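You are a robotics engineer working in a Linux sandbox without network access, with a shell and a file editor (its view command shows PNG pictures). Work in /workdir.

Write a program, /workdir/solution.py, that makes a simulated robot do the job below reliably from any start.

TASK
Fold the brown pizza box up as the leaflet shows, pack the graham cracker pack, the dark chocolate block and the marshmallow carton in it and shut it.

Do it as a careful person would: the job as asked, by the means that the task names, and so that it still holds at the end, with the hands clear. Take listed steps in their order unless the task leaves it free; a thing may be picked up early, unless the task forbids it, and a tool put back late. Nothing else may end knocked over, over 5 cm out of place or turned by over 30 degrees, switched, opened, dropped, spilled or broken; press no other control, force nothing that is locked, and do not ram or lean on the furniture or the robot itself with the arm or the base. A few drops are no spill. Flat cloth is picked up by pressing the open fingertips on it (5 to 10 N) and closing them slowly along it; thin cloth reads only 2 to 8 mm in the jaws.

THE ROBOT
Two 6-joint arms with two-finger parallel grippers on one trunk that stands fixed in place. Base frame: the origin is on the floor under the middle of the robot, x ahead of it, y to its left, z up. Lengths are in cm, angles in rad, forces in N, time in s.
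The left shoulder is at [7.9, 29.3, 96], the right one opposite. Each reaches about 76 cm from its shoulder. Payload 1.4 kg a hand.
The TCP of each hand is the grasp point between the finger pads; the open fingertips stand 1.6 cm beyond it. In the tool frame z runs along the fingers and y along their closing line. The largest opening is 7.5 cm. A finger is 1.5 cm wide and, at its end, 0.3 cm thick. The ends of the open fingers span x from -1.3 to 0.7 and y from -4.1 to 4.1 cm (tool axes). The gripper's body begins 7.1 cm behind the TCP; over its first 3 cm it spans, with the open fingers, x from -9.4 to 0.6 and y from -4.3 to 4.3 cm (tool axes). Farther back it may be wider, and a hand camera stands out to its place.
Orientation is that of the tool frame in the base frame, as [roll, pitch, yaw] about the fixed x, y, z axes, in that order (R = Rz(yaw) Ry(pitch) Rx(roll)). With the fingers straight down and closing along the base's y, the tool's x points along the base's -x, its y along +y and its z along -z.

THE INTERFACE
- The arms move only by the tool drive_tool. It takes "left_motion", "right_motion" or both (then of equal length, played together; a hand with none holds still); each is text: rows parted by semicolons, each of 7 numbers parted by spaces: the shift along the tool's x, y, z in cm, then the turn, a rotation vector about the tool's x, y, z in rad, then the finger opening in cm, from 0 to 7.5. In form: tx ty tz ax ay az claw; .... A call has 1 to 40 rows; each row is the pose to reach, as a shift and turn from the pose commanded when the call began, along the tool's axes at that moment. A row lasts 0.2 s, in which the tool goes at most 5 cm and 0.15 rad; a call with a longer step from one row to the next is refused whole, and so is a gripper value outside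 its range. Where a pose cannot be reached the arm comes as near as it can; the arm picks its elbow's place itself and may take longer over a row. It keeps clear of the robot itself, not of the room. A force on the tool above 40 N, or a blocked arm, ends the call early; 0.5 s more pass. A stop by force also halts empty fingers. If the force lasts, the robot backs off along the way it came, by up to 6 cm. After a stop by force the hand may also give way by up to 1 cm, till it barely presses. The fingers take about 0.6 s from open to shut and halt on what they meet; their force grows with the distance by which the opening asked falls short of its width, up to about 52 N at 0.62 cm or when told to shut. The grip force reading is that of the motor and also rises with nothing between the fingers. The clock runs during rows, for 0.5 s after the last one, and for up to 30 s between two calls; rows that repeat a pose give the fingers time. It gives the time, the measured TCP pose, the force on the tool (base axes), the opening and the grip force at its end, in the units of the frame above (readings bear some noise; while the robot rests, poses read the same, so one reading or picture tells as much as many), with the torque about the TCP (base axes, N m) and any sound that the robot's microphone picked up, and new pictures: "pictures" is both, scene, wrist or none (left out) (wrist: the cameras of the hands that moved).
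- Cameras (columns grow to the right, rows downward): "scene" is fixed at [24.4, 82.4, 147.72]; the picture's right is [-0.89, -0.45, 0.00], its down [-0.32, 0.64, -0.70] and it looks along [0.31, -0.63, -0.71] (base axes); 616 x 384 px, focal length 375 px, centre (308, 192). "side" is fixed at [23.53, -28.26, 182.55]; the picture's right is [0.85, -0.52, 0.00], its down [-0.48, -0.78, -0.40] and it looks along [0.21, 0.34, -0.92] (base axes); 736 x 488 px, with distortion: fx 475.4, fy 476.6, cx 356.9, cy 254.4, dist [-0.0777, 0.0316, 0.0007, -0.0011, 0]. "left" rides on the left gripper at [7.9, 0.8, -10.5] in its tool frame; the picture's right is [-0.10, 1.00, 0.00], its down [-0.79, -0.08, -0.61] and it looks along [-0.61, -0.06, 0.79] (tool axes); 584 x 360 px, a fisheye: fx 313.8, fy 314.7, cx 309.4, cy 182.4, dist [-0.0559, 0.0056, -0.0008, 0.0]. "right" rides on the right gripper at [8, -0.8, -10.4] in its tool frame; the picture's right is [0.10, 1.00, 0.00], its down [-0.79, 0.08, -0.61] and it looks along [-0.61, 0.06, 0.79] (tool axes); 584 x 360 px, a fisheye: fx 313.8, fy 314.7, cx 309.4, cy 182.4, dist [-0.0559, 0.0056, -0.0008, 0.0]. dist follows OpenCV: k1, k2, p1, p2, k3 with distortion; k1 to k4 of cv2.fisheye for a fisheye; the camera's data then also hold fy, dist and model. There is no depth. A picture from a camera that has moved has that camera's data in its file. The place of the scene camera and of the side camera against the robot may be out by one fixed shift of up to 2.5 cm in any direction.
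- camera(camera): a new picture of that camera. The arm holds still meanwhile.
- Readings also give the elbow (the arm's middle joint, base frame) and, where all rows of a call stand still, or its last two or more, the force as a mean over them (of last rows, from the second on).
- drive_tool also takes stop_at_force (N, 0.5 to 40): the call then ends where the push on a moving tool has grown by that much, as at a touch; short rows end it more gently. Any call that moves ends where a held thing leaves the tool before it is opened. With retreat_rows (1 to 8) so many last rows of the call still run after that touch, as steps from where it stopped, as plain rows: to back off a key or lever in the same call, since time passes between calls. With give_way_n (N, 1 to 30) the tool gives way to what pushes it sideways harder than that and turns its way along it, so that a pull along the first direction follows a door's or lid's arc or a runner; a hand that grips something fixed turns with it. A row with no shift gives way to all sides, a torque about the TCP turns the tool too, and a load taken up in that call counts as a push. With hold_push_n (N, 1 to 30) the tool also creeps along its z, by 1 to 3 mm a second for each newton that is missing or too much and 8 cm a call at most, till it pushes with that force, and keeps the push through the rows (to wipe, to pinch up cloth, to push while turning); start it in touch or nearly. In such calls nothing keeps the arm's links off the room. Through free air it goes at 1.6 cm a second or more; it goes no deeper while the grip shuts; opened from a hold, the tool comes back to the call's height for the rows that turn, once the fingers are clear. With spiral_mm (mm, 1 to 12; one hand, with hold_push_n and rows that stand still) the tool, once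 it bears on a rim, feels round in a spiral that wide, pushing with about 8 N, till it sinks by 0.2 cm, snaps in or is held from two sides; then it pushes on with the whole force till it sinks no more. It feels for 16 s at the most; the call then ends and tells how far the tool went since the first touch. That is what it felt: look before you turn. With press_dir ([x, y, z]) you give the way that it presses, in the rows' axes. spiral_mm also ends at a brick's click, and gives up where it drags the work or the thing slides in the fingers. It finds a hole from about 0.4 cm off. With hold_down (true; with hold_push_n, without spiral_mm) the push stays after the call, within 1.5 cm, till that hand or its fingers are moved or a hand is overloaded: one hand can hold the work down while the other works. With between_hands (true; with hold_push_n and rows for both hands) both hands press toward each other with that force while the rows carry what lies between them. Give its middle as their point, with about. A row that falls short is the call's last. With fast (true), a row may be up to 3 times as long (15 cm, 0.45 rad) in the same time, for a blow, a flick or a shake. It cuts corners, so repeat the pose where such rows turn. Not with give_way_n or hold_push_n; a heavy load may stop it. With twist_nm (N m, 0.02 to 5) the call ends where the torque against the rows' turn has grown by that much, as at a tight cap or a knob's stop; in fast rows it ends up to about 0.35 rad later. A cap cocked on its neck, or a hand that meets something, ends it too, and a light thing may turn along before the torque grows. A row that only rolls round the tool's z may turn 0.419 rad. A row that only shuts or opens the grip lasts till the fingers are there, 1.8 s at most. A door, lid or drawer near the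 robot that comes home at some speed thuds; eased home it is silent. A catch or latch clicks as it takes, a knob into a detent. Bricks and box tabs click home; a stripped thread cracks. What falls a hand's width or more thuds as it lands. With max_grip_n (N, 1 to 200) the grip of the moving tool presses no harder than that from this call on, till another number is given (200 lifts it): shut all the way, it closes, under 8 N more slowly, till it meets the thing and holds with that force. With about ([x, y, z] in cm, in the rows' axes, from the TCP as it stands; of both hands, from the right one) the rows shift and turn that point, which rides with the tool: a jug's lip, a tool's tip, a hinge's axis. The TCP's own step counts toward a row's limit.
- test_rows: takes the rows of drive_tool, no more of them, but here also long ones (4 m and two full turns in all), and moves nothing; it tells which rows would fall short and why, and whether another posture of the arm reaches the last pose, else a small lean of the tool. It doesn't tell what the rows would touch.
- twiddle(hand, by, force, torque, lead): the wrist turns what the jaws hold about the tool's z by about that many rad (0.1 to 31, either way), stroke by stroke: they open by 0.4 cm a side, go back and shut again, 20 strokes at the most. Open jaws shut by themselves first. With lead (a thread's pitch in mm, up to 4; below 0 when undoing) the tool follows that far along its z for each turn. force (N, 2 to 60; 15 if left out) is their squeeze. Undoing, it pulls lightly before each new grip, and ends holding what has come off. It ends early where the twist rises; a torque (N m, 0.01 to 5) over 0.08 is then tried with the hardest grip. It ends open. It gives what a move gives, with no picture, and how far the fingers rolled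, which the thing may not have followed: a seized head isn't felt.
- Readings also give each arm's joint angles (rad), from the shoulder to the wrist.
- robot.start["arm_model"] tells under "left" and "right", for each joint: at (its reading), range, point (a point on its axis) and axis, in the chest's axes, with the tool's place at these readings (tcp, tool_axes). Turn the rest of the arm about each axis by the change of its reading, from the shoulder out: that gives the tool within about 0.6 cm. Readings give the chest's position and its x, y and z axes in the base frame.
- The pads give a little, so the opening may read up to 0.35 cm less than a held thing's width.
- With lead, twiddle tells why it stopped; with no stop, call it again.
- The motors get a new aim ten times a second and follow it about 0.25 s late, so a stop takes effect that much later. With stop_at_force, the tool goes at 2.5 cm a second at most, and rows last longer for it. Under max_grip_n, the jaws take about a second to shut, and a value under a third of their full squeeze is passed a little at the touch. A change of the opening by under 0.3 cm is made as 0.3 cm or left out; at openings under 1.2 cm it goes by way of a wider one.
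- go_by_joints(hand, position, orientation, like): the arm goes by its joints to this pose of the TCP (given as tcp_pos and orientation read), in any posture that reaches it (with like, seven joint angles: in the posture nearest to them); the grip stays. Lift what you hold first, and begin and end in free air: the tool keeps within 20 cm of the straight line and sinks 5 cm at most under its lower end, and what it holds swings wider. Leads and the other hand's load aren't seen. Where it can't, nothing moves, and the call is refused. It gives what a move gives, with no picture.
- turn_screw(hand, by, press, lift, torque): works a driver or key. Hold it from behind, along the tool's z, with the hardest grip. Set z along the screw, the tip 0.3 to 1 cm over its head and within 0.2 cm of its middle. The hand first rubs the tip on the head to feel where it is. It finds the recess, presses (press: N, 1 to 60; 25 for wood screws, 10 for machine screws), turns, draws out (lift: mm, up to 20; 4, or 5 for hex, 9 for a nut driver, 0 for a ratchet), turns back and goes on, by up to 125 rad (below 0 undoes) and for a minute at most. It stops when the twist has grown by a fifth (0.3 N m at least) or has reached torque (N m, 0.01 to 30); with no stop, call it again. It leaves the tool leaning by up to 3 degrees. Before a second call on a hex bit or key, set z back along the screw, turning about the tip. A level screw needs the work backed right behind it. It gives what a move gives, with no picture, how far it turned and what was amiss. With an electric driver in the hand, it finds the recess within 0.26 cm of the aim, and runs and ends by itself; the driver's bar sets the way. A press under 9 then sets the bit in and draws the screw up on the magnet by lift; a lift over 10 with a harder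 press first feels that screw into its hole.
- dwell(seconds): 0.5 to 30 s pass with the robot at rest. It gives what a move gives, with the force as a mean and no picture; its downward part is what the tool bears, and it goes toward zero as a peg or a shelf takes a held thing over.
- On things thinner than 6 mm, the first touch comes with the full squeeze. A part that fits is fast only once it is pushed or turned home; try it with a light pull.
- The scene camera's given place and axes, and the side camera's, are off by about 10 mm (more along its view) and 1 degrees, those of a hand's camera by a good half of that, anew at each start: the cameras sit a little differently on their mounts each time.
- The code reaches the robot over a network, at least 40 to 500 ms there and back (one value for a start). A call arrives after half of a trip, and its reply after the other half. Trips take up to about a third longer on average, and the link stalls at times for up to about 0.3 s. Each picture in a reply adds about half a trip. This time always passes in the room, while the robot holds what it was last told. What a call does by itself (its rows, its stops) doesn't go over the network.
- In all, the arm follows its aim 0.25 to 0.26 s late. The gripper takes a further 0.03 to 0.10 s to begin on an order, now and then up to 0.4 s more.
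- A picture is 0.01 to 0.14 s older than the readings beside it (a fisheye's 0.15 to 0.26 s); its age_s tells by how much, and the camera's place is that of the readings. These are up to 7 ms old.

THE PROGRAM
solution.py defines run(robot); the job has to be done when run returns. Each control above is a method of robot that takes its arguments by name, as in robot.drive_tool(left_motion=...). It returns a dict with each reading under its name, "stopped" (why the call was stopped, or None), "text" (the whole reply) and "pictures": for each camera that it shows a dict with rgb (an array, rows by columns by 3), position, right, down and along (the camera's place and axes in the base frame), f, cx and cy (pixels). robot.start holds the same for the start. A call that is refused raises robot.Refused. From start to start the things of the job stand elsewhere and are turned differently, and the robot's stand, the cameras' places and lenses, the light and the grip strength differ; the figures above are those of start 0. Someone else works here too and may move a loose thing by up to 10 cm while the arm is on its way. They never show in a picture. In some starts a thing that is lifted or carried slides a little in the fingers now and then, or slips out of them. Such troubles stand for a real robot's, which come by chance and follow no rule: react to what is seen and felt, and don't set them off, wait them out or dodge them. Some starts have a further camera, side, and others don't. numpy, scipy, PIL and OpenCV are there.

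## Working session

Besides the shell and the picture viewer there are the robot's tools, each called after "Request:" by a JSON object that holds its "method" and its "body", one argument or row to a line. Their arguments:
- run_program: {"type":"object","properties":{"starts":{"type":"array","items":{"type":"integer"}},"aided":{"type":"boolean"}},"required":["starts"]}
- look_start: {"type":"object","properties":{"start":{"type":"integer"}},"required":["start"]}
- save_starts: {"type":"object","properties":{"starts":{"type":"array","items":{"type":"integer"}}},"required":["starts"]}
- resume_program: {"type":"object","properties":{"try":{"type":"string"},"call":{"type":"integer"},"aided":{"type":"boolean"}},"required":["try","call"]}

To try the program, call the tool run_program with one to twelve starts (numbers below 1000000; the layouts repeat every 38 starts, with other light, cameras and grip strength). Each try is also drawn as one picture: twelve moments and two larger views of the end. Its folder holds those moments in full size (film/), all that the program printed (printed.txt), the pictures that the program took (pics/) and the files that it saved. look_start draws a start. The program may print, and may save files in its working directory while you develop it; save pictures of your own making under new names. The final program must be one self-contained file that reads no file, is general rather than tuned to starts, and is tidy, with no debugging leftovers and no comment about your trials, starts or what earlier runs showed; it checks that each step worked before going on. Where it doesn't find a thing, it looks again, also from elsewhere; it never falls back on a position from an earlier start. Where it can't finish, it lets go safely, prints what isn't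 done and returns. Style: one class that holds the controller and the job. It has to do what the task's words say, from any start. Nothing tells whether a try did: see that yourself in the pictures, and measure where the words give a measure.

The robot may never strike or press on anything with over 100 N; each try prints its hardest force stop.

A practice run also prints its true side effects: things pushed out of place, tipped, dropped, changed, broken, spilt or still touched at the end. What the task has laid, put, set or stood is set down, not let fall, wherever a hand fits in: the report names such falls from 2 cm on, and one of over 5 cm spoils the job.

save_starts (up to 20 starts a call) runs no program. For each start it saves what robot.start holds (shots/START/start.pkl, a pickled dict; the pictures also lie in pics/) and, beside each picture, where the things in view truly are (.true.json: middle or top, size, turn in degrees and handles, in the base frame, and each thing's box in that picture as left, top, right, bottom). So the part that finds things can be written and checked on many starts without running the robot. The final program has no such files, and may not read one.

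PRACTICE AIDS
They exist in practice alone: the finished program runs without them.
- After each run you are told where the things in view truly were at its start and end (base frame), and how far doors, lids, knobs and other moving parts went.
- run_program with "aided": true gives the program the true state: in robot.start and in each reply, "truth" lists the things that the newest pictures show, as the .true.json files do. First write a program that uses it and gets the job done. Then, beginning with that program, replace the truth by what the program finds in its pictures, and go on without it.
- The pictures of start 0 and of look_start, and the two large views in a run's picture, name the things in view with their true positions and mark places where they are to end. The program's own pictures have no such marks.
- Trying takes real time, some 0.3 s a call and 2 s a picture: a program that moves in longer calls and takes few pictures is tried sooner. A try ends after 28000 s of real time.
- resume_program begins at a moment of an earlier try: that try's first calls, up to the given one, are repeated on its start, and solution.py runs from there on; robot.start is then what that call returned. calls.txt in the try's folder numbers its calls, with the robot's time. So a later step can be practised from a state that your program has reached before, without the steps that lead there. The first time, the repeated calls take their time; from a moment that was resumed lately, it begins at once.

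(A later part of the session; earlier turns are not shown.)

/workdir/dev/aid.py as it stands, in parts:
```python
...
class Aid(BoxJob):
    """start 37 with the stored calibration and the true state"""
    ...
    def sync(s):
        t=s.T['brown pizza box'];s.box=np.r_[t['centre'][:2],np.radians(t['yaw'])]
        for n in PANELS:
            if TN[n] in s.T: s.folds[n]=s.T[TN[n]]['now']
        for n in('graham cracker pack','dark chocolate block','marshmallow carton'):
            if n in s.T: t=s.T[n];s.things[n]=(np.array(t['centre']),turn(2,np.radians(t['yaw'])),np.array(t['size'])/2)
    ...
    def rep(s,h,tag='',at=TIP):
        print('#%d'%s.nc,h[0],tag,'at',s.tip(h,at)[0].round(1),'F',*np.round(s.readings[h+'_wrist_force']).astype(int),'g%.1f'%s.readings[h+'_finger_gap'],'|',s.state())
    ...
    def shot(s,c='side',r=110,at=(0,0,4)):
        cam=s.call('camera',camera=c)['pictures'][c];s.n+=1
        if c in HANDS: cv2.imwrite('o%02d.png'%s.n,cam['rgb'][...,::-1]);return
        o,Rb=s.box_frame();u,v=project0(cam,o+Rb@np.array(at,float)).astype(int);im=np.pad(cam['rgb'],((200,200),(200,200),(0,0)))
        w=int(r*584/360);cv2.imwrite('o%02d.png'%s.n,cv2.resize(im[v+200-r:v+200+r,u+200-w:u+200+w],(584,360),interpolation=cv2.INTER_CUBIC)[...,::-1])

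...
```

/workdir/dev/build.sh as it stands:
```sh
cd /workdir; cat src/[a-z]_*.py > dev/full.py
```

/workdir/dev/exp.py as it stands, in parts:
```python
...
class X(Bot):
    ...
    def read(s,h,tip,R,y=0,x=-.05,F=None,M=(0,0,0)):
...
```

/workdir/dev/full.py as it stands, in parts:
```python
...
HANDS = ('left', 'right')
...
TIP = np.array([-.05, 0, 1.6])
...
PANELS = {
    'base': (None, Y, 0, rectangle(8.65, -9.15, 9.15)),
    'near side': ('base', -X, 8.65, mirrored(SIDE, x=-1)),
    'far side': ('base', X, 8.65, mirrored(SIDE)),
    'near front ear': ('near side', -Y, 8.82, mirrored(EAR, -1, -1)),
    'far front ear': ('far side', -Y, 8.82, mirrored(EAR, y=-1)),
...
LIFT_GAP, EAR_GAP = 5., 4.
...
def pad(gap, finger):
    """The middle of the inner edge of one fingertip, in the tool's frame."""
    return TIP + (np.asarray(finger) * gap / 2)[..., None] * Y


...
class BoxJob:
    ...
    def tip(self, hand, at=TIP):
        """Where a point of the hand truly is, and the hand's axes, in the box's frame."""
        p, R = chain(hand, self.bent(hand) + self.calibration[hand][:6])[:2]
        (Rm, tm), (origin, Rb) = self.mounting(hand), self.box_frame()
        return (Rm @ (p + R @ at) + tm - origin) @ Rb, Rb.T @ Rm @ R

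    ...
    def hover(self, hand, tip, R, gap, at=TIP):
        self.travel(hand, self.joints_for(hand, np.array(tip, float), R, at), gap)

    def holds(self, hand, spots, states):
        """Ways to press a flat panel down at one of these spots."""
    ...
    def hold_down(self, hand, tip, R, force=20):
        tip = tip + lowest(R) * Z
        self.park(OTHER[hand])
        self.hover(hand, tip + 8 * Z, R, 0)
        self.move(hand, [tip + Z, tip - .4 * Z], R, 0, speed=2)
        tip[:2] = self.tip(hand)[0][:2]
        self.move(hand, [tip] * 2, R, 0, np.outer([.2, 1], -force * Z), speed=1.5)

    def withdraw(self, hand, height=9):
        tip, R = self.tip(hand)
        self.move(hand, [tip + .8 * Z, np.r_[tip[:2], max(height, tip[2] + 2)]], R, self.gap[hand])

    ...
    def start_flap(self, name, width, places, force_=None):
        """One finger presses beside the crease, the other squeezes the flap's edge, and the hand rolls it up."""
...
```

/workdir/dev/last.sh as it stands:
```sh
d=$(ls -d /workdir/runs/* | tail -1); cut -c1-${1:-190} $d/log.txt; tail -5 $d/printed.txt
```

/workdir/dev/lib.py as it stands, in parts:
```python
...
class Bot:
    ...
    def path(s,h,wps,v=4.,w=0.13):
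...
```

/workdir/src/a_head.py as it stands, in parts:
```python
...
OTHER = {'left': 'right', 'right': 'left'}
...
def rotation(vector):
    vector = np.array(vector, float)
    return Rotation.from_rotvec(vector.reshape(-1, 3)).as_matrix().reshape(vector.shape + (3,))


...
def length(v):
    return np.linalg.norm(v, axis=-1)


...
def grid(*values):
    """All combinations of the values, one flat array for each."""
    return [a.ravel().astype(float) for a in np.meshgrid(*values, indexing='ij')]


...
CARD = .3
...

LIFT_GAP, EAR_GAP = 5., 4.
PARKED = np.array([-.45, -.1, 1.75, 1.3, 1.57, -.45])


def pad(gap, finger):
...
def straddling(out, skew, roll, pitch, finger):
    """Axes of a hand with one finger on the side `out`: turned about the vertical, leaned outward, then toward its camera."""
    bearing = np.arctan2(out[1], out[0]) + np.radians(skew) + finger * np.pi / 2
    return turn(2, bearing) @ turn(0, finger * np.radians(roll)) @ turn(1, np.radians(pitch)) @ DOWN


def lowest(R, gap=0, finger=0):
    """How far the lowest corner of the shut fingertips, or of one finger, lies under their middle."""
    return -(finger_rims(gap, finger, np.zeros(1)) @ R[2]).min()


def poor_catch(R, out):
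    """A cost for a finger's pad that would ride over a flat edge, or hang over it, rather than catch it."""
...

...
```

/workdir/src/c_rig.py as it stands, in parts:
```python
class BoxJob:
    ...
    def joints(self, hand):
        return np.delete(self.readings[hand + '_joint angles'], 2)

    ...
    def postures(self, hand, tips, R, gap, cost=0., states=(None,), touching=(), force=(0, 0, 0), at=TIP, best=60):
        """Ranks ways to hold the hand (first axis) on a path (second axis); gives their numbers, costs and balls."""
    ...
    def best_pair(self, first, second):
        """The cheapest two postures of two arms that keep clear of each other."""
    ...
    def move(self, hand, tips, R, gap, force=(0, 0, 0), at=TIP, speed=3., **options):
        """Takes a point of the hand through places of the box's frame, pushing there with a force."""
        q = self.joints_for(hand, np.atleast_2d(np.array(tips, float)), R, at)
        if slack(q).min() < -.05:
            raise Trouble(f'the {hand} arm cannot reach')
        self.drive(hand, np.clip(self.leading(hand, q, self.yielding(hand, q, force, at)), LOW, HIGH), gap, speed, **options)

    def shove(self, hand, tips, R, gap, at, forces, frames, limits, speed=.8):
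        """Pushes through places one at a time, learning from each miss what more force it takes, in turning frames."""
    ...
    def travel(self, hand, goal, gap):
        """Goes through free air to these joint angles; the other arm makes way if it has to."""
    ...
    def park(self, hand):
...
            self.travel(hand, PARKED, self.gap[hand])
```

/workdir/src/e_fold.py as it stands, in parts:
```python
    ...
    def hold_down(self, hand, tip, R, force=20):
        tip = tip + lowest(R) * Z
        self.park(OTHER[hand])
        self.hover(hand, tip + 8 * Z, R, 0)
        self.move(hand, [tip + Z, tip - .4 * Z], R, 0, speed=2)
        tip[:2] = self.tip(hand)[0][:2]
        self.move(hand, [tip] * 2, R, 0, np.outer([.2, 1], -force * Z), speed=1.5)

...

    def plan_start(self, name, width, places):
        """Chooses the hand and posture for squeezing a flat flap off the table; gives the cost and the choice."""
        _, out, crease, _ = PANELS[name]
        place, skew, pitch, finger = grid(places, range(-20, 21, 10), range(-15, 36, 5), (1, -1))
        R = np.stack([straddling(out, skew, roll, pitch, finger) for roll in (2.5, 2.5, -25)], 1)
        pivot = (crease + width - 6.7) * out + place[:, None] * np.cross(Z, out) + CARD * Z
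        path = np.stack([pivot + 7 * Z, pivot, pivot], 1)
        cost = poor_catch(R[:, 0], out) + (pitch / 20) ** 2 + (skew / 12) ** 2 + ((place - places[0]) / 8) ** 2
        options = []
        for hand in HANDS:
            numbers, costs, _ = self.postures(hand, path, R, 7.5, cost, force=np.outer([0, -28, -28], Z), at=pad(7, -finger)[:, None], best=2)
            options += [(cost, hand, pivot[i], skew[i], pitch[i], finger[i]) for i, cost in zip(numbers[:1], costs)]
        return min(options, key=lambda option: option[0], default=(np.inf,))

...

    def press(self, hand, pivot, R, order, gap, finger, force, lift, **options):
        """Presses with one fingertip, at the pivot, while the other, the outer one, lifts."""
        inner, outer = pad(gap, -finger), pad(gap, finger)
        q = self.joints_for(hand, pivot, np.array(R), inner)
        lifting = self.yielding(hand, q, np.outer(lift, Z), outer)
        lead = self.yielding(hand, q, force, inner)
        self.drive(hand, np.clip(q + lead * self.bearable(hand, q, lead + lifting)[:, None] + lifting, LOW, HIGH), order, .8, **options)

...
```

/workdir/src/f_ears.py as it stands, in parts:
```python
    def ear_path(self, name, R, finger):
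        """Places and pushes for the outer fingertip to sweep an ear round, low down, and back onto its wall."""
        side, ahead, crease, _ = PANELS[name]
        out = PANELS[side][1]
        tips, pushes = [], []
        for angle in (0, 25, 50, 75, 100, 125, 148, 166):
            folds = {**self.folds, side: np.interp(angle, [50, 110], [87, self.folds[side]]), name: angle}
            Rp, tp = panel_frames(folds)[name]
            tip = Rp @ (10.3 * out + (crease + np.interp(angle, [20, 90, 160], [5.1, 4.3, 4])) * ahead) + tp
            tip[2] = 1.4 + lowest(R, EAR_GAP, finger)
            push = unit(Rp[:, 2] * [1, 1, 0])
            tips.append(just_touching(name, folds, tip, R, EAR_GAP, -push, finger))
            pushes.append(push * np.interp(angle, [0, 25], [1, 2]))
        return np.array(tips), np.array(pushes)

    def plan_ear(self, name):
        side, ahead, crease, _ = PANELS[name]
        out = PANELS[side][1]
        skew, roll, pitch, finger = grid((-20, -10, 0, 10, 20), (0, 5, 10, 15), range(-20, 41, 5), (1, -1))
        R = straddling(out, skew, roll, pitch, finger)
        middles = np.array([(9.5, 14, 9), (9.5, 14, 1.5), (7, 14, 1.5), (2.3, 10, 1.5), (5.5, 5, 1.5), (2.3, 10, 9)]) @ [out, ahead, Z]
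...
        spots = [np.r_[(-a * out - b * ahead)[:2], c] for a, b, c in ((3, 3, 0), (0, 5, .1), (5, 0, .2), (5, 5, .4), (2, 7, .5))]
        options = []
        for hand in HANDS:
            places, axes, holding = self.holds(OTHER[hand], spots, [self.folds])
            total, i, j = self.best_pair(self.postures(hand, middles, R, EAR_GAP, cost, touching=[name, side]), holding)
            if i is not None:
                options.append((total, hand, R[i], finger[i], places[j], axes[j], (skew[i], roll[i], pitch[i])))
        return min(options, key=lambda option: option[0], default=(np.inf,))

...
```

```bash
cd /workdir; python3 - <<'E'
s=open('src/a_head.py').read()
s+='''

def overhang(R, way):
    """How far a finger's long edges lean that way, for each cm of height."""
    edges = np.array([(0, 0, -1), (-.78, 0, -1)]) @ np.swapaxes(R, -1, -2)
    return (edges @ way / np.maximum(edges[..., 2], .1)).max(-1)
'''
open('src/a_head.py','w').write(s)
s=open('src/f_ears.py').read()
s=s.replace("range(-20, 31, 10), (1, -1))","range(-20, 41, 5), (1, -1))")
s=s.replace("cost = (pitch / 20) ** 2 + (skew / 12) ** 2 + ((roll - 10) / 10) ** 2 + 1e3 * (R[:, :, 0] @ ahead > 0)","cost = (pitch / 35) ** 2 + (skew / 12) ** 2 + ((roll - 10) / 10) ** 2 + (np.maximum(overhang(R, -ahead), 0) / .12) ** 2")
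open('src/f_ears.py','w').write(s)
s=open('src/e_fold.py').read()
s=s.replace("        tip = tip + lowest(R) * Z\n        self.hover","        tip = tip + lowest(R) * Z\n        self.park(OTHER[hand])\n        self.hover")
open('src/e_fold.py','w').write(s)
s=open('src/c_rig.py').read()
s=s.replace("        self.travel(hand, PARKED, self.gap[hand])","        if length(self.joints(hand) - PARKED) > .2:\n            self.travel(hand, PARKED, self.gap[hand])")
open('src/c_rig.py','w').write(s)
E
bash dev/build.sh
```

```text
(no output)
```

Request:
{"method": "resume_program", "body": {
  "try": "runs/034_start37",
  "call": 72,
  "aided": true
}}

```text
start 37: the program ran to its end; ended at 244 s after 42 calls; force stops 0; side effects: none; picture: runs/037_start37/film.png
truly, at the start (base frame, cm): brown pizza box middle [46.6, 2.2, 74.1], turned 2.0 degrees; graham cracker pack middle [22.1, -27.0, 75.1], turned -92.0 degrees; brown pizza box inside top [46.6, 2.4, 74.3], turned 2.0 degrees; dark chocolate block middle [40.6, -22.0, 74.8], turned -162.0 degrees; marshmallow carton middle [40.9, -37.2, 75.3], turned -142.0 degrees; brown pizza box left side middle [35.2, 1.8, 74.1], turned to -0.0 degrees (shut 90.0, open 0.0); brown pizza box left front ear middle [35.6, -9.9, 74.1], turned to -0.0 degrees (shut 90.0, open 0.0); brown pizza box left back ear middle [34.9, 13.6, 74.1], turned to 0.0 degrees (shut 90.0, open 0.0); brown pizza box front wall middle [47.0, -9.7, 74.1], turned to -0.0 degrees (shut 90.0, open 0.0); brown pizza box wall top middle [47.1, -12.8, 74.1], turned to -0.0 degrees (shut 90.0, open 0.0); brown pizza box inner wall middle [47.2, -15.9, 74.1], turned to -0.0 degrees (shut 90.0, open 0.0); brown pizza box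 back wall middle [46.3, 14.1, 74.1], turned to -0.0 degrees (shut 90.0, open 0.0); brown pizza box left lid wing middle [35.6, 25.5, 74.1], turned to 0.0 degrees (shut 90.0, open 0.0); brown pizza box right side middle [58.1, 2.5, 74.1], turned to -0.0 degrees (shut 90.0, open 0.0); brown pizza box right front ear middle [58.4, -9.2, 74.1], turned to -0.0 degrees (shut 90.0, open 0.0); brown pizza box lid middle [46.0, 25.5, 74.1], turned to 0.0 degrees (shut 90.0, open 0.0)
truly, at the end (base frame, cm): brown pizza box middle [38.8, 10.0, 74.2], turned -1.0 degrees; graham cracker pack middle [22.1, -27.0, 75.1], turned -92.0 degrees; brown pizza box inside top [38.8, 10.1, 74.3], turned -1.0 degrees; dark chocolate block middle [40.7, -22.1, 74.8], turned -163.0 degrees; marshmallow carton middle [40.9, -37.2, 75.3], turned -142.0 degrees; brown pizza box left lid wing middle [29.0, 33.9, 74.2], turned to 0.0 degrees (shut 90.0, open 0.0); brown pizza box lid flap middle [39.6, 44.2, 74.2], turned to 0.0 degrees (shut 90.0, open 0.0); brown pizza box lid middle [39.4, 33.3, 74.2], turned to -0.0 degrees (shut 90.0, open 0.0); brown pizza box left back ear middle [29.2, 21.9, 76.6], turned to -0.1 degrees (shut 90.0, open 0.0); brown pizza box right lid wing middle [49.7, 33.4, 74.2], turned to 0.0 degrees (shut 90.0, open 0.0); brown pizza box back wall middle [39.1, 21.9, 74.2], turned to 0.0 degrees (shut 90.0, open 0.0); brown pizza box right back ear middle [49.2, 21.5, 76.5], turned to -0.0 degrees (shut 90.0, open 0.0); brown pizza box left side middle [28.9, 10.2, 76.6], turned to 62.9 degrees (shut 90.0, open 0.0)
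truly, parts that move: brown pizza box left side turns from 90 (shut) to 0 (open) degrees: -0 at the start, -0 to 80 on the way, 62.9 at the end; brown pizza box left front ear turns from 90 (shut) to 0 (open) degrees: -0 at the start, -0.1 to 169.8 on the way, 88.7 at the end; brown pizza box left back ear turns from 90 (shut) to 0 (open) degrees: 0 at the start, -0.1 to 0 on the way, -0.1 at the end; brown pizza box front wall turns from 90 (shut) to 0 (open) degrees: -0 at the start, -0 to 0.1 on the way, 0.1 at the end; brown pizza box wall top turns from 90 (shut) to 0 (open) degrees: -0 at the start, -0 to -0 on the way, 0 at the end; brown pizza box inner wall turns from 90 (shut) to 0 (open) degrees: -0 at the start, -0 to -0 on the way, 0 at the end; brown pizza box back wall turns from 90 (shut) to 0 (open) degrees: -0 at the start, -0 to -0 on the way, 0 at the end; brown pizza box left lid wing turns from 90 (shut) to 0 (open) degrees: 0 at the start, 0 to 0 on the way, 0 at the end
```

```bash
cd /workdir; bash dev/last.sh 150
```

```text
near front ear cost 1.3 right 1.0 [ 0. 10. 35.] [3.  3.  0.3] [0.04 0.2  0.98] [-0.5   0.85 -0.16]
#83 r [ -8.9 -13.9   1.9] at [ -8.8 -13.8   2.1] F -3 0 -1 g4.0 | 38.8 10.0 y-1 t0 ns=76 fs=70 nfe=10
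#84 r [ -6.9 -13.5   1.9] at [ -6.2 -13.    2.4] F -3 -1 -1 g4.0 | 38.8 9.9 y-1 t0 ns=79 fs=70 nfe=42
#85 r [ -5.5 -12.3   1.9] at [ -4.8 -11.6   2.5] F -4 -3 1 g4.0 | 38.8 10.0 y-1 t0 ns=80 fs=70 nfe=66
#86 r [ -4.9 -10.8   1.9] at [ -4.4 -10.    2.6] F -2 -2 1 g4.0 | 38.8 10.0 y-1 t0 ns=80 fs=70 nfe=84
#87 r [-4.9 -9.2  1.9] at [-4.9 -8.1  2.6] F -2 -2 3 g4.0 | 38.8 10.0 y-1 t0 ns=77 fs=70 nfe=109
#88 r [-5.3 -7.4  1.9] at [-5.9 -6.6  2.5] F -1 -4 0 g4.0 | 38.8 10.0 y-1 t0 ns=75 fs=70 nfe=133
#89 r [-6.4 -5.9  1.9] at [-7.2 -5.5  2.1] F 0 -2 1 g4.0 | 38.8 10.0 y-1 t0 ns=70 fs=70 nfe=153
#90 r [-7.6 -5.1  1.9] at [-8.6 -5.1  1.7] F 2 1 -1 g4.0 | 38.8 10.0 y-1 t0 ns=63 fs=70 nfe=170
#93 r done at [ -3.  -10.8  10. ] F 1 0 -1 g4.0 | 38.8 10.0 y-1 t0 ns=63 fs=70 nfe=89
far front ear cost 1.3 right -1.0 [ 0. 10. 35.] [-3.   3.   0.3] [0.16 0.13 0.98] [-0.48 -0.85  0.2 ]
#100 r [  8.9 -13.9   1.9] at [  8.5 -14.    1.6] F 6 0 -1 g4.0 | 38.8 10.0 y-1 t0 ns=63 fs=74 nfe=89 ffe=10
#101 r [  6.9 -13.5   1.9] at [  6.2 -13.4   1.6] F -4 -2 0 g4.0 | 38.8 10.0 y-1 t0 ns=63 fs=80 nfe=89 ffe=32
#102 r [  5.5 -12.3   1.9] at [  4.9 -12.1   1.7] F 2 0 -1 g4.0 | 38.8 10.0 y-1 t0 ns=63 fs=80 nfe=89 ffe=56
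#103 r [  4.9 -10.8   1.9] at [  4.5 -10.4   1.9] F -6 -5 1 g4.0 | 38.8 10.0 y-1 t0 ns=63 fs=77 nfe=89 ffe=80
#104 r [ 5.  -9.2  1.9] at [ 5.3 -8.4  2.5] F -7 -5 2 g4.0 | 38.8 10.0 y-1 t0 ns=63 fs=70 nfe=89 ffe=107
#105 r [ 5.4 -7.4  1.9] at [ 6.1 -6.8  2.5] F -4 -3 1 g4.0 | 38.8 10.0 y-1 t0 ns=63 fs=66 nfe=89 ffe=133
#106 r [ 6.4 -5.9  1.9] at [ 7.5 -5.6  2.4] F -7 -4 2 g4.0 | 38.8 10.0 y-1 t0 ns=63 fs=60 nfe=89 ffe=155
#107 r [ 7.7 -5.1  1.9] at [ 8.7 -5.   2.3] F -5 -3 0 g4.0 | 38.8 10.0 y-1 t0 ns=63 fs=59 nfe=89 ffe=172
#110 r done at [  2.9 -11.    9.6] F 0 1 -1 g4.0 | 38.8 10.0 y-1 t0 ns=63 fs=59 nfe=89 ffe=90
```

```bash
cd /workdir; sed -i 's/pushes.append(push \* np.interp(angle, \[0, 25\], \[1, 2\]))/pushes.append(1.1 * push)/' src/f_ears.py
cat > src/g_front.py <<'E'

    def plan_front(self):
        skew, pitch, finger = grid((-10, 0, 10), range(-15, 31, 5), (1, -1))
        R = np.stack([straddling(-Y, skew, roll, pitch, finger) for roll in (35, 35, 35, 40, 42, 0, 0)], 1)
        tips = np.array([(-22.5, 8), (-22.5, .6), (-15, 8), (-6.5, 8.5), (-7.3, 4), (-8.8, 2.4), (-8.8, 9)]) @ [Y, Z]
        cost = (pitch / 12) ** 2 + (skew / 6) ** 2
        spots = [(0, 3, 0), (-3, 3, .1), (3, 3, .1), (0, 5, .5)]
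        options = []
        for hand in HANDS:
            places, axes, holding = self.holds(OTHER[hand], spots, [self.folds])
            total, i, j = self.best_pair(self.postures(hand, tips, R, 3, cost, touching=PANELS), holding)
            if i is not None:
                options.append((total, hand, skew[i], pitch[i], finger[i], places[j], axes[j]))
        return min(options, key=lambda option: option[0], default=(np.inf,))

    def roll_front(self):
        """Wedges under the inner wall, rolls it with the front wall over the ears and pinches the two together."""
        cost, hand, skew, pitch, finger, spot, axes = self.plan_front()
        print('front cost %.1f' % cost, hand, skew, pitch, finger, spot, -axes[:, 2], axes[:, 0])

        def way(angle):
            return -np.cos(np.radians(angle)) * Y + np.sin(np.radians(angle)) * Z

        def leaned(roll):
            return straddling(-Y, skew, roll, pitch, finger)

        R = leaned(35)
        self.hold_down(OTHER[hand], spot, axes, 28)
        start = -22.3 * Y + lowest(R) * Z
        self.hover(hand, start + 8 * Z, R, 0)
        self.move(hand, [start + Z, start - .2 * Z, start + 1.6 * Y - .2 * Z], R, 0, [0 * Z, 0 * Z, 2 * Y], speed=1.2)
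        self.rep(hand, 'edge')
        tips, frames, forces = [], [], []
        for wall, bend, radius, force in ((3, 20, 5.2, (-3, 3)), (10, 32, 5, (-3, 3)), (22, 40, 4.7, (-2, 3)), (38, 42, 4.4, (-1.5, 3)), (55, 42, 4.2, (-1, 3)),
                                          (72, 42, 4.1, (-1, 3)), (88, 45, 4, (-1, 3.5)), (90, 62, 4, (-1, 5)), (90, 78, 4, (0, 5.5))):
            tips.append(-9.15 * Y + .15 * Z + 5.7 * way(wall) + radius * way(wall + bend) - .4 * way(wall + bend + 90))
            frames.append(np.array([way(wall + bend), X, way(wall + bend + 90)]).T)
            forces.append(frames[-1] @ [force[0], 0, force[1]])
        self.shove(hand, tips, R, 0, TIP, forces, frames, [(1.5, 1, 3)] * len(tips))
        self.shot()
        apex = -8.85 * Y + 5.7 * Z
        for bend, force in ((90, (2, -5)), (105, (3, -4)), (120, (4, -4)), (135, (4, -4)), (150, (4, -4)), (165, (4, -4)), (176, (4, -4))):
            inner = apex + .5 * Y + 3.5 * way(90 + bend)
            outer = apex - .45 * Y - 3.5 * Z
            roll = np.degrees(np.arctan2(*(inner - outer)[:0:-1]))
            self.move(hand, (inner + outer) / 2, leaned(roll), length(inner - outer), force[0] * Y + force[1] * Z, speed=.8, max_grip_n=40)
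            self.rep(hand, '%d %d %s' % (bend, roll, ((inner + outer) / 2).round(1)))
        self.move(hand, [apex - 3.5 * Z] * 3, leaned(0), 0, 3 * Y - 5 * Z, speed=.8, max_grip_n=40)
        self.rep(hand, 'shut')
        self.shot()
        self.move(hand, [apex - 3.5 * Z, apex + 4 * Z], leaned(0), 4, speed=1.5, max_grip_n=200)
        self.withdraw(OTHER[hand])
        self.rep(hand, 'done')
E
bash dev/build.sh
cat > solution.py <<'E'
import sys
sys.path.insert(0,'/workdir/dev')
from aid import *
def run(robot):
    b=Aid(robot,110)
    b.park('left')
    b.start_flap('inner wall',5.4,(0,));b.sync()
    b.roll_front()
    b.park('left');b.park('right');b.shot();b.shot('scene',70)
E
tail -8 runs/037*/calls.txt
```

```text
107 228.5 s drive_tool
108 232.1 s drive_tool
109 233.4 s drive_tool
110 235.4 s drive_tool
111 239.2 s drive_tool
112 243.3 s drive_tool
113 243.6 s camera
114 244.0 s camera
```

Request:
{"method": "resume_program", "body": {
  "try": "runs/037_start37",
  "call": 110,
  "aided": true
}}

```text
start 37: the program ran to its end; ended at 325 s after 44 calls; force stops 0; side effects: none; picture: runs/038_start37/film.png
truly, at the start (base frame, cm): brown pizza box middle [46.6, 2.2, 74.1], turned 2.0 degrees; graham cracker pack middle [22.1, -27.0, 75.1], turned -92.0 degrees; brown pizza box inside top [46.6, 2.4, 74.3], turned 2.0 degrees; dark chocolate block middle [40.6, -22.0, 74.8], turned -162.0 degrees; marshmallow carton middle [40.9, -37.2, 75.3], turned -142.0 degrees; brown pizza box left side middle [35.2, 1.8, 74.1], turned to -0.0 degrees (shut 90.0, open 0.0); brown pizza box left front ear middle [35.6, -9.9, 74.1], turned to -0.0 degrees (shut 90.0, open 0.0); brown pizza box left back ear middle [34.9,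 13.6, 74.1], turned to 0.0 degrees (shut 90.0, open 0.0); brown pizza box front wall middle [47.0, -9.7, 74.1], turned to -0.0 degrees (shut 90.0, open 0.0); brown pizza box wall top middle [47.1, -12.8, 74.1], turned to -0.0 degrees (shut 90.0, open 0.0); brown pizza box inner wall middle [47.2, -15.9, 74.1], turned to -0.0 degrees (shut 90.0, open 0.0); brown pizza box back wall middle [46.3, 14.1, 74.1], turned to -0.0 degrees (shut 90.0, open 0.0); brown pizza box left lid wing middle [35.6, 25.5, 74.1], turned to 0.0 degrees (shut 90.0, open 0.0); brown pizza box right side middle [58.1, 2.5, 74.1], turned to -0.0 degrees (shut 90.0, open 0.0); brown pizza box right front ear middle [58.4, -9.2, 74.1], turned to -0.0 degrees (shut 90.0, open 0.0); brown pizza box lid middle [46.0, 25.5, 74.1], turned to 0.0 degrees (shut 90.0, open 0.0)
truly, at the end (base frame, cm): brown pizza box middle [38.8, 9.7, 74.2], turned -1.0 degrees; graham cracker pack middle [22.1, -27.0, 75.1], turned -92.0 degrees; brown pizza box inside top [38.8, 9.8, 74.3], turned -1.0 degrees; dark chocolate block middle [40.7, -22.1, 74.8], turned -163.0 degrees; marshmallow carton middle [40.9, -37.2, 75.3], turned -142.0 degrees; brown pizza box left lid wing middle [29.0, 33.6, 74.2], turned to 0.0 degrees (shut 90.0, open 0.0); brown pizza box lid flap middle [39.7, 43.9, 74.2], turned to 0.0 degrees (shut 90.0, open 0.0); brown pizza box lid middle [39.4, 33.0, 74.1], turned to 0.0 degrees (shut 90.0, open 0.0); brown pizza box left back ear middle [29.2, 21.7, 76.6], turned to -0.1 degrees (shut 90.0, open 0.0); brown pizza box right lid wing middle [49.8, 33.1, 74.2], turned to 0.0 degrees (shut 90.0, open 0.0); brown pizza box back wall middle [39.1, 21.6, 74.1], turned to -0.0 degrees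 (shut 90.0, open 0.0); brown pizza box right back ear middle [49.1, 21.2, 76.5], turned to -0.0 degrees (shut 90.0, open 0.0); brown pizza box left side middle [28.9, 9.9, 76.6], turned to 62.9 degrees (shut 90.0, open 0.0); brown pizza box inner wall middle [38.4, -8.4, 74.4], turned to 2.7 degrees (shut 90.0, open 0.0)
truly, parts that move: brown pizza box left side turns from 90 (shut) to 0 (open) degrees: -0 at the start, -0 to 80 on the way, 62.9 at the end; brown pizza box left front ear turns from 90 (shut) to 0 (open) degrees: -0 at the start, -0.1 to 169.8 on the way, 88.5 at the end; brown pizza box left back ear turns from 90 (shut) to 0 (open) degrees: 0 at the start, -0.1 to 0 on the way, -0.1 at the end; brown pizza box front wall turns from 90 (shut) to 0 (open) degrees: -0 at the start, -0.1 to 0.1 on the way, 0.1 at the end; brown pizza box wall top turns from 90 (shut) to 0 (open) degrees: -0 at the start, -0 to 15.1 on the way, 1.6 at the end; brown pizza box inner wall turns from 90 (shut) to 0 (open) degrees: -0 at the start, -0 to 15.9 on the way, 2.7 at the end; brown pizza box back wall turns from 90 (shut) to 0 (open) degrees: -0 at the start, -0 to -0 on the way, -0 at the end; brown pizza box left lid wing turns from 90 (shut) to 0 (open) degrees: 0 at the start, 0 to 0 on the way, 0 at the end
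```

```bash
cd /workdir; bash dev/last.sh 170
```

```text
inner wall start 1.0 right [  0.   -14.04   0.3 ] 0.0 10.0 -1.0
#117 r land 2.6 at [  0.  -14.    0.4] F 0 0 4 g7.5 | 38.8 10.0 y-1 t0 ns=63 fs=59 nfe=89 ffe=90
#119 r shut 1.9 at [ -0.2 -14.1   0.1] F 0 1 27 g6.7 | 38.8 9.7 y-1 t0 ns=63 fs=59 nfe=88 ffe=90
#120 r top -23.7 at [ -0.  -14.    0.5] F 1 -5 25 g6.4 | 38.8 9.7 y-1 t0 ns=63 fs=60 nfe=88 ffe=95 wt=15 iw=16
#121 r back -17.3 at [ -0.  -14.    0.5] F 2 -2 26 g6.5 | 38.8 9.7 y-1 t0 ns=63 fs=60 nfe=88 ffe=90 wt=11 iw=13
#123 r left at [ -0.1 -18.    8.1] F 0 1 -1 g7.5 | 38.8 9.7 y-1 t0 ns=63 fs=60 nfe=88 ffe=90 wt=1 iw=2
front cost 0.2 right 0.0 0.0 -1.0 [-3.   3.   0.3] [-0.1   0.18  0.98] [-0.87 -0.5   0.  ]
#129 r edge at [  0.  -20.7   0.3] F -2 -4 1 g0.0 | 38.8 9.7 y-1 t0 ns=63 fs=60 nfe=88 ffe=90 wt=1 iw=2
#130 r [  0.  -19.8   2.1] [0.  3.9 1.6] at [ -0.4 -18.3   2.9] F 0 0 -2 g0.0 | 38.8 9.7 y-1 t0 ns=63 fs=60 nfe=88 ffe=90 wt=2 iw=3
#131 r [  0.  -18.7   4.2] [0.5 2.3 0.3] at [  0.5 -17.8   4.7] F 1 0 -1 g0.0 | 38.8 9.7 y-1 t0 ns=63 fs=60 nfe=88 ffe=90 wt=2 iw=3
#132 r [  0.  -17.    6.2] [-0.   0.7 -0.2] at [ -0.1 -16.8   6.2] F 3 1 0 g0.0 | 38.8 9.7 y-1 t0 ns=63 fs=60 nfe=88 ffe=90 wt=2 iw=3
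#133 r [  0.  -14.8   7.9] [0.  0.1 0. ] at [ -0.2 -14.8   7.7] F 0 0 -2 g0.0 | 38.8 9.7 y-1 t0 ns=63 fs=60 nfe=88 ffe=90 wt=2 iw=3
#134 r [  0.  -12.3   9. ] [0.1 0.1 0.5] at [ -0.1 -12.2   9.1] F -1 -1 0 g0.0 | 38.8 9.7 y-1 t0 ns=63 fs=60 nfe=88 ffe=90 wt=2 iw=3
#135 r [ 0.  -9.6  9.5] [0.2 0.2 0.4] at [ 0.3 -9.4  9.9] F 1 1 0 g0.0 | 38.8 9.7 y-1 t0 ns=63 fs=60 nfe=88 ffe=90 wt=2 iw=3
#136 r [ 0.  -6.9  9. ] [ 0.   0.5 -0.7] at [-0.2 -6.9  8.8] F -3 -1 0 g0.0 | 38.8 9.7 y-1 t0 ns=63 fs=60 nfe=88 ffe=90 wt=2 iw=3
#137 r [ 0.  -5.8  8.1] [ 0.2  0.9 -1.8] at [-0.2 -6.   7.5] F -4 -1 0 g0.0 | 38.8 9.7 y-1 t0 ns=63 fs=60 nfe=88 ffe=90 wt=2 iw=3
#138 r [ 0.  -5.3  7.1] [ 0.2  1.6 -2.2] at [-0.3 -5.4  6.6] F 4 1 0 g0.0 | 38.8 9.7 y-1 t0 ns=63 fs=60 nfe=88 ffe=90 wt=2 iw=3
#140 r 90 38 [ 0.  -7.1  4. ] at [-0.8 -7.7  2.3] F 1 1 1 g5.7 | 38.8 9.7 y-1 t0 ns=63 fs=60 nfe=88 ffe=90 wt=2 iw=3
#141 r 105 30 [ 0.  -7.1  3.5] at [-0.5 -7.   2.8] F -2 -1 -2 g5.0 | 38.8 9.7 y-1 t0 ns=63 fs=60 nfe=88 ffe=90 wt=2 iw=3
#142 r 120 23 [ 0.  -7.3  3.1] at [-0.3 -6.3  2.7] F -1 -1 0 g4.3 | 38.8 9.7 y-1 t0 ns=63 fs=60 nfe=88 ffe=90 wt=2 iw=3
#143 r 135 16 [ 0.  -7.6  2.7] at [-0.1 -6.   2.5] F 2 1 0 g3.6 | 38.8 9.7 y-1 t0 ns=63 fs=60 nfe=88 ffe=90 wt=2 iw=3
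#144 r 150 9 [ 0.  -7.9  2.4] at [ 0.  -6.2  2. ] F -7 -5 2 g2.7 | 38.8 9.7 y-1 t0 ns=63 fs=60 nfe=88 ffe=90 wt=2 iw=3
#145 r 165 3 [ 0.  -8.4  2.3] at [ 0.  -6.1  1.8] F -6 -5 2 g1.8 | 38.8 9.7 y-1 t0 ns=63 fs=60 nfe=88 ffe=91 wt=2 iw=3
#146 r 176 0 [ 0.  -8.7  2.2] at [ 0.2 -6.3  1.7] F -7 -7 2 g1.2 | 38.8 9.7 y-1 t0 ns=63 fs=60 nfe=88 ffe=91 wt=2 iw=3
#147 r shut at [ 0.  -7.1  1.5] F -2 -2 2 g0.0 | 38.8 9.7 y-1 t0 ns=63 fs=61 nfe=88 ffe=88 wt=2 iw=3
#150 r done at [-0.3 -8.9  9.2] F 0 0 0 g4.0 | 38.8 9.7 y-1 t0 ns=63 fs=61 nfe=88 ffe=82 wt=2 iw=3
```

```bash
cd /workdir; python3 - <<'E'
s=open('src/g_front.py').read()
s=s.replace("for roll in (35, 35, 35, 40, 42, 0, 0)]","for roll in (15, 15, 25, 38, 42, 0, 0)]")
s=s.replace("cost = (pitch / 12) ** 2 + (skew / 6) ** 2","cost = (pitch / 12) ** 2 + (skew / 6) ** 2 + poor_catch(R[:, 0], -Y)")
old=s[s.index("        R = leaned(35)"):s.index("        self.shot()\n        apex")]
new='''        R, at = leaned(15), pad(LIFT_GAP, finger)
        self.hold_down(OTHER[hand], spot, axes, 28)
        start = -22 * Y + lowest(R, LIFT_GAP, finger) * Z
        self.hover(hand, start + 8 * Z, R, LIFT_GAP, at)
        edge = start + 1.25 * Y
        self.move(hand, [start + Z, start - .3 * Z, edge - .2 * Z, edge], R, LIFT_GAP, [0 * Z, 0 * Z, 2 * Y, 6 * Y], at, 1.2)
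        self.rep(hand, 'edge', at)
        tips, frames, forces, rolls = [], [], [], []
        for wall, bend, radius, roll, force in ((3, 10, 5.8, 15, (-6, 2.5)), (8, 22, 5.7, 15, (-5, 2.5)), (15, 35, 5.4, 17, (-4, 2.5)), (25, 42, 4.8, 20, (-2, 2.5)),
                                                (40, 42, 4.4, 25, (-1.5, 2.5)), (55, 42, 4.2, 30, (-1, 2.5)), (72, 42, 4.1, 35, (-1, 2.5)), (88, 45, 4, 38, (-1, 3.5)),
                                                (90, 62, 4, 38, (-1, 5)), (90, 78, 4, 38, (0, 5.5))):
            tips.append(-9.15 * Y + .15 * Z + 5.7 * way(wall) + radius * way(wall + bend) - .15 * way(wall + bend + 90))
            frames.append(np.array([way(wall + bend), X, way(wall + bend + 90)]).T)
            forces.append(frames[-1] @ [force[0], 0, force[1]])
            rolls.append(leaned(roll))
        self.shove(hand, tips, np.array(rolls), LIFT_GAP, at, forces, frames, [(1.5 * (k > 2), 1, 3) for k in range(len(tips))])
        self.move(hand, [tips[-1]] * 3, rolls[-1], [3.4, 1.7, 0], forces[-1], pad(np.array([3.4, 1.7, 0]), finger), 1)
        self.rep(hand, 'closed')
'''
s=s.replace(old,new)
open('src/g_front.py','w').write(s)
E
bash dev/build.sh
cat > solution.py <<'E'
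import sys
sys.path.insert(0,'/workdir/dev')
from aid import *
def run(robot):
    b=Aid(robot,110)
    b.roll_front()
    b.park('left');b.park('right');b.shot();b.shot('scene',70)
E
```

```text
(no output)
```

Request:
{"method": "resume_program", "body": {
  "try": "runs/037_start37",
  "call": 110,
  "aided": true
}}

```text
start 37: the program ran to its end; ended at 296 s after 37 calls; force stops 0; side effects: none; picture: runs/039_start37/film.png
truly, at the start (base frame, cm): brown pizza box middle [46.6, 2.2, 74.1], turned 2.0 degrees; graham cracker pack middle [22.1, -27.0, 75.1], turned -92.0 degrees; brown pizza box inside top [46.6, 2.4, 74.3], turned 2.0 degrees; dark chocolate block middle [40.6, -22.0, 74.8], turned -162.0 degrees; marshmallow carton middle [40.9, -37.2, 75.3], turned -142.0 degrees; brown pizza box left side middle [35.2, 1.8, 74.1], turned to -0.0 degrees (shut 90.0, open 0.0); brown pizza box left front ear middle [35.6, -9.9, 74.1], turned to -0.0 degrees (shut 90.0, open 0.0); brown pizza box left back ear middle [34.9, 13.6, 74.1], turned to 0.0 degrees (shut 90.0, open 0.0); brown pizza box front wall middle [47.0, -9.7, 74.1], turned to -0.0 degrees (shut 90.0, open 0.0); brown pizza box wall top middle [47.1, -12.8, 74.1], turned to -0.0 degrees (shut 90.0, open 0.0); brown pizza box inner wall middle [47.2, -15.9, 74.1], turned to -0.0 degrees (shut 90.0, open 0.0); brown pizza box back wall middle [46.3, 14.1, 74.1], turned to -0.0 degrees (shut 90.0, open 0.0); brown pizza box left lid wing middle [35.6, 25.5, 74.1], turned to 0.0 degrees (shut 90.0, open 0.0); brown pizza box right side middle [58.1, 2.5, 74.1], turned to -0.0 degrees (shut 90.0, open 0.0); brown pizza box right front ear middle [58.4,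 -9.2, 74.1], turned to -0.0 degrees (shut 90.0, open 0.0); brown pizza box lid middle [46.0, 25.5, 74.1], turned to 0.0 degrees (shut 90.0, open 0.0)
truly, at the end (base frame, cm): brown pizza box middle [38.9, 10.0, 74.2], turned -1.0 degrees; graham cracker pack middle [22.1, -27.0, 75.1], turned -92.0 degrees; brown pizza box inside top [38.9, 10.1, 74.3], turned -1.0 degrees; dark chocolate block middle [40.7, -22.1, 74.8], turned -163.0 degrees; marshmallow carton middle [40.9, -37.2, 75.3], turned -142.0 degrees; brown pizza box left lid wing middle [29.1, 33.9, 74.2], turned to 0.0 degrees (shut 90.0, open 0.0); brown pizza box lid flap middle [39.7, 44.2, 74.1], turned to 0.0 degrees (shut 90.0, open 0.0); brown pizza box lid middle [39.5, 33.3, 74.2], turned to -0.0 degrees (shut 90.0, open 0.0); brown pizza box left back ear middle [29.3, 22.0, 76.6], turned to -0.1 degrees (shut 90.0, open 0.0); brown pizza box back wall middle [39.2, 21.9, 74.2], turned to 0.0 degrees (shut 90.0, open 0.0); brown pizza box right lid wing middle [49.8, 33.4, 74.2], turned to 0.0 degrees (shut 90.0, open 0.0); brown pizza box right back ear middle [49.2, 21.5, 76.5], turned to -0.0 degrees (shut 90.0, open 0.0); brown pizza box left side middle [29.0, 10.2, 76.6], turned to 62.9 degrees (shut 90.0, open 0.0)
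truly, parts that move: brown pizza box left side turns from 90 (shut) to 0 (open) degrees: -0 at the start, -0 to 62.9 on the way, 62.9 at the end; brown pizza box left front ear turns from 90 (shut) to 0 (open) degrees: -0 at the start, -0 to 88.7 on the way, 88.6 at the end; brown pizza box left back ear turns from 90 (shut) to 0 (open) degrees: 0 at the start, -0.1 to 0 on the way, -0.1 at the end; brown pizza box front wall turns from 90 (shut) to 0 (open) degrees: -0 at the start, -0 to 9.3 on the way, 0.4 at the end; brown pizza box wall top turns from 90 (shut) to 0 (open) degrees: -0 at the start, -0.4 to 8.4 on the way, -0.3 at the end; brown pizza box inner wall turns from 90 (shut) to 0 (open) degrees: -0 at the start, -0.4 to 7.8 on the way, -0.4 at the end; brown pizza box back wall turns from 90 (shut) to 0 (open) degrees: -0 at the start, -0 to -0 on the way, 0 at the end; brown pizza box left lid wing turns from 90 (shut) to 0 (open) degrees: 0 at the start, 0 to 0 on the way, 0 at the end
```

```bash
cd /workdir; bash dev/last.sh 170 | sed 's/38.8 //'
```

```text
front cost 0.1 right 0.0 0.0 -1.0 [0.  3.  0.3] [0.04 0.2  0.98] [-0.86 -0.49  0.13]
#120 r edge at [  0.1 -20.7   0.1] F -4 -7 0 g5.1 | 10.0 y-1 t0 ns=63 fs=59 nfe=89 ffe=90
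#121 r [  0.  -20.5   1.6] [0.  6.4 1.1] at [  0.1 -20.6   1.7] F -1 -7 -2 g5.1 | 10.0 y-1 t0 ns=63 fs=59 nfe=89 ffe=90 fw=4 wt=4 iw=4
#122 r [  0.  -19.8   3.7] [-0.   5.5 -0.5] at [  0.1 -20.    3.5] F 0 -5 -1 g5.1 | 10.0 y-1 t0 ns=63 fs=59 nfe=89 ffe=90 fw=9 wt=8 iw=8
#123 r [  0.  -18.2   5.7] [-0.3  4.8 -1.2] at [ -0.2 -16.    5.7] F -1 0 -1 g5.0 | 10.0 y-1 t0 ns=63 fs=59 nfe=89 ffe=90
#124 r [  0.  -16.3   6.9] [0.1 1.5 0.1] at [  0.2 -15.6   6.9] F -2 -1 -1 g5.0 | 10.0 y-1 t0 ns=63 fs=59 nfe=89 ffe=90
#125 r [  0.  -14.3   8.2] [-0.1  0.5  0.1] at [  0.  -14.2   8. ] F -3 -2 -1 g5.0 | 10.0 y-1 t0 ns=63 fs=59 nfe=89 ffe=90
#126 r [  0.  -12.1   9. ] [-0.1  0.3  0.5] at [  0.  -11.9   8.9] F -3 -1 -1 g5.0 | 38.9 10.0 y-1 t0 ns=63 fs=59 nfe=89 ffe=90
#127 r [ 0.  -9.4  9.4] [-0.2  0.   0.5] at [ 0.  -9.4  9.8] F 5 1 0 g5.0 | 38.9 10.0 y-1 t0 ns=63 fs=59 nfe=89 ffe=90
#128 r [ 0.  -6.7  8.9] [-0.1  1.1 -1.4] at [-0.  -6.8  8.9] F 4 2 0 g5.0 | 38.9 10.0 y-1 t0 ns=63 fs=59 nfe=89 ffe=90
#129 r [ 0.  -5.7  7.9] [-0.   1.4 -3.1] at [-0.5 -6.2  6.9] F -2 0 1 g5.0 | 38.9 10.0 y-1 t0 ns=63 fs=59 nfe=89 ffe=90
#130 r [ 0.  -5.3  6.8] [ 0.1  1.8 -2.2] at [-0.2 -5.2  6.4] F -2 -2 2 g5.0 | 38.9 10.0 y-1 t0 ns=63 fs=59 nfe=89 ffe=90
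#131 r closed at [-1.  -6.5  4.4] F -1 0 2 g0.0 | 38.9 10.0 y-1 t0 ns=63 fs=59 nfe=89 ffe=90
#133 r 90 38 [ 0.  -7.1  4. ] at [-1.1 -7.9  2.1] F -6 -3 2 g5.7 | 38.9 10.0 y-1 t0 ns=63 fs=59 nfe=89 ffe=90
#134 r 105 30 [ 0.  -7.1  3.5] at [-0.5 -6.9  2.8] F 3 2 -1 g5.0 | 38.9 10.0 y-1 t0 ns=63 fs=59 nfe=89 ffe=90
#135 r 120 23 [ 0.  -7.3  3.1] at [-0.3 -6.3  2.8] F -2 -2 0 g4.3 | 38.9 10.0 y-1 t0 ns=63 fs=59 nfe=89 ffe=90
#136 r 135 16 [ 0.  -7.6  2.7] at [-0.1 -6.1  2.5] F -3 -2 1 g3.5 | 38.9 10.0 y-1 t0 ns=63 fs=59 nfe=89 ffe=90
#137 r 150 9 [ 0.  -7.9  2.4] at [ 0.1 -6.1  2.1] F -7 -6 1 g2.8 | 38.9 10.0 y-1 t0 ns=63 fs=59 nfe=89 ffe=90
#138 r 165 3 [ 0.  -8.4  2.3] at [ 0.2 -6.2  1.8] F 2 1 1 g1.9 | 38.9 10.0 y-1 t0 ns=63 fs=59 nfe=89 ffe=91
#139 r 176 0 [ 0.  -8.7  2.2] at [ 0.3 -6.3  1.8] F -2 -2 1 g1.2 | 38.9 10.0 y-1 t0 ns=63 fs=59 nfe=89 ffe=90
#140 r shut at [-0.1 -7.4  1.1] F -2 -2 1 g0.0 | 38.9 10.0 y-1 t0 ns=63 fs=59 nfe=89 ffe=82
#143 r done at [-0.1 -8.9  9.3] F 2 2 -1 g4.0 | 38.9 10.0 y-1 t0 ns=63 fs=60 nfe=89 ffe=72
```

```bash
cd /workdir; python3 - <<'E'
s=open('src/e_fold.py').read()
old=s[s.index("    def plan_start("):s.index("    def press(")]
new='''    def plan_start(self, name, places):
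        """Chooses the hand and posture for squeezing a flat flap off the table; gives the cost and the choice."""
        _, out, crease, outline = PANELS[name]
        span, most = SQUEEZES[name]
        place, skew, pitch, finger = grid(places, range(-20, 21, 10), range(-15, 36, 5), (1, -1))
        R = np.stack([straddling(out, skew, roll, pitch, finger) for roll in (2.5, 2.5, 2 - most)], 1)
        pivot = ((outline @ out[:2]).max() - span) * out + place[:, None] * np.cross(Z, out) + CARD * Z
        path = np.stack([pivot + 7 * Z, pivot, pivot], 1)
        cost = poor_catch(R[:, 0], out) + (pitch / 20) ** 2 + (skew / 12) ** 2 + ((place - places[0]) / 8) ** 2
        options = []
        for hand in HANDS:
            numbers, costs, _ = self.postures(hand, path, R, span + .8, cost, force=np.outer([0, -28, -28], Z), at=pad(span, -finger)[:, None], best=2)
            options += [(cost, hand, pivot[i], skew[i], pitch[i], finger[i]) for i, cost in zip(numbers[:1], costs)]
        return min(options, key=lambda option: option[0], default=(np.inf,))

    def start_flap(self, name, places):
        """One finger presses beside the crease, the other squeezes the flap's edge, and the hand rolls it up."""
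        cost, hand, pivot, skew, pitch, finger = self.plan_start(name, places)
        print(name, 'start %.1f' % cost, hand, pivot, skew, pitch, finger)
        out = PANELS[name][1]
        span, most = SQUEEZES[name]
        wide = span + .8
        R = straddling(out, skew, 2.4, pitch, finger)
        inner = pad(wide, -finger)
        pivot = pivot + lowest(R, wide, -finger) * Z
        self.park(OTHER[hand])
        self.hover(hand, pivot + 7 * Z, R, wide, inner)
        self.move(hand, [pivot + Z, pivot - .3 * Z], R, wide, at=inner, speed=2)
        pivot[:2] = self.tip(hand, inner)[0][:2]
        rep = lambda tag, gap: self.rep(hand, tag + ' %.1f' % np.degrees(np.arcsin(-finger * self.tip(hand)[1][2, 1])), pad(gap, -finger))
        rep('land', wide)
        self.press(hand, pivot, [R] * 2, wide, wide, finger, np.outer([-5, -25], Z), [-1, -5])
        self.press(hand, pivot, [R] * 4, 0, span, finger, -27 * Z, -5, max_grip_n=13)
        gap = self.readings[hand + '_finger_gap'] + .2
        rep('shut', gap)
        pivot[:2] = self.tip(hand, pad(gap, -finger))[0][:2]
        rolls = np.array([0, 0, 0, 0, .07, .2, .45, .75, 1, .85, .7]) * most
        axes = rotation(np.outer(np.radians(rolls), np.cross(out, Z))) @ R
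        self.press(hand, pivot, axes[:9], 0, gap, finger, (-28 * Z - np.outer(np.minimum(rolls / 4, 5), out))[:9], [-4, -3, -2, -1, 0, 1.5, 2.5, 3, 3, 2, .5][:9])
        rep('top', gap)
        self.press(hand, pivot, axes[9:], 0, gap, finger, (-28 * Z - np.outer(np.minimum(rolls / 4, 5), out))[9:], [2, .5])
        self.press(hand, pivot, axes[[-1] * 3], wide, wide, finger, np.outer([-25, -20, 0], Z), 0, max_grip_n=200)
        self.move(hand, [pivot + Z, pivot + 7 * Z], axes[-1], wide, at=inner)
        self.rep(hand, 'left')

'''
s=s.replace(old,new)
open('src/e_fold.py','w').write(s)
s=open('src/a_head.py').read()
s=s.replace("LIFT_GAP, EAR_GAP = 5., 4.\n","""LIFT_GAP, EAR_GAP = 5., 4.
# how far from its edge the inner finger stands while a flap is squeezed, and how far the hand then rolls
SQUEEZES = {'near side': (6.7, 28), 'far side': (6.7, 28), 'inner wall': (5.6, 34), 'near wing': (6, 30), 'far wing': (6, 30), 'lid flap': (6, 30)}
""")
open('src/a_head.py','w').write(s)
s=open('src/g_front.py').read()
s=s.replace("for roll in (15, 15, 25, 38, 42, 0, 0)]","for roll in (25, 25, 35, 38, 42, 0, 0)]")
old=s[s.index("        R, at = leaned(15)"):s.index("            tips.append(")]
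new='''        R, at = leaned(25), pad(LIFT_GAP, finger)
        self.hold_down(OTHER[hand], spot, axes, 28)
        start = -22 * Y + lowest(R, LIFT_GAP, finger) * Z
        self.hover(hand, start + 8 * Z, R, LIFT_GAP, at)
        edge = start + 1.7 * Y
        self.move(hand, [start + Z, start - .3 * Z, edge - .2 * Z, edge], R, LIFT_GAP, [0 * Z, 0 * Z, 1 * Y, 4 * Y], at, 1.2)
        self.rep(hand, 'edge', at)
        tips, frames, forces, rolls = [], [], [], []
        for wall, bend, radius, roll, force in ((3, 13, 5.2, 32, (-4, 1.5)), (8, 22, 4.8, 40, (-3, 2)), (15, 32, 4.3, 40, (-2.5, 2)), (25, 40, 4, 40, (-2, 2)),
                                                (40, 42, 4, 38, (-1.5, 2)), (55, 42, 4, 38, (-1, 2)), (72, 42, 4, 38, (-1, 2.5)), (88, 45, 4, 38, (-1, 3.5)),
                                                (90, 62, 4, 38, (-1, 5)), (90, 78, 4, 38, (0, 5.5))):
'''
s=s.replace(old,new).replace("(1.5 * (k > 2), 1, 3)","(2.5 * (k > 0), 1, 3)")
open('src/g_front.py','w').write(s)
E
bash dev/build.sh
cat > solution.py <<'E'
import sys
sys.path.insert(0,'/workdir/dev')
from aid import *
def run(robot):
    b=Aid(robot,110)
    b.start_flap('inner wall',(-2,));b.sync()
    b.roll_front()
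    b.park('left');b.park('right');b.shot();b.shot('scene',70)
E
cat > dev/last.sh <<'E'
d=$(ls -d /workdir/runs/* | tail -1); python3 - $d/log.txt ${1:-170} <<'P'
import sys,re
prev={}
for ln in open(sys.argv[1]):
    ln=ln.rstrip()
    if '|' in ln:
        a,b=ln.rsplit('|',1);w=b.split();cur={'box':' '.join(w[:4]),**dict(x.split('=') for x in w[4:])}
        ch=[(v if k=='box' else k+'='+v) for k,v in cur.items() if prev.get(k)!=v]+[k+'=0' for k in prev if k not in cur];prev=cur
        ln=a+'| '+' '.join(ch)
    print(re.sub(r'\[ +','[',re.sub(r' +',' ',ln))[:int(sys.argv[2])])
P
tail -4 $d/printed.txt | cut -c1-200
E
```

```text
(no output)
```

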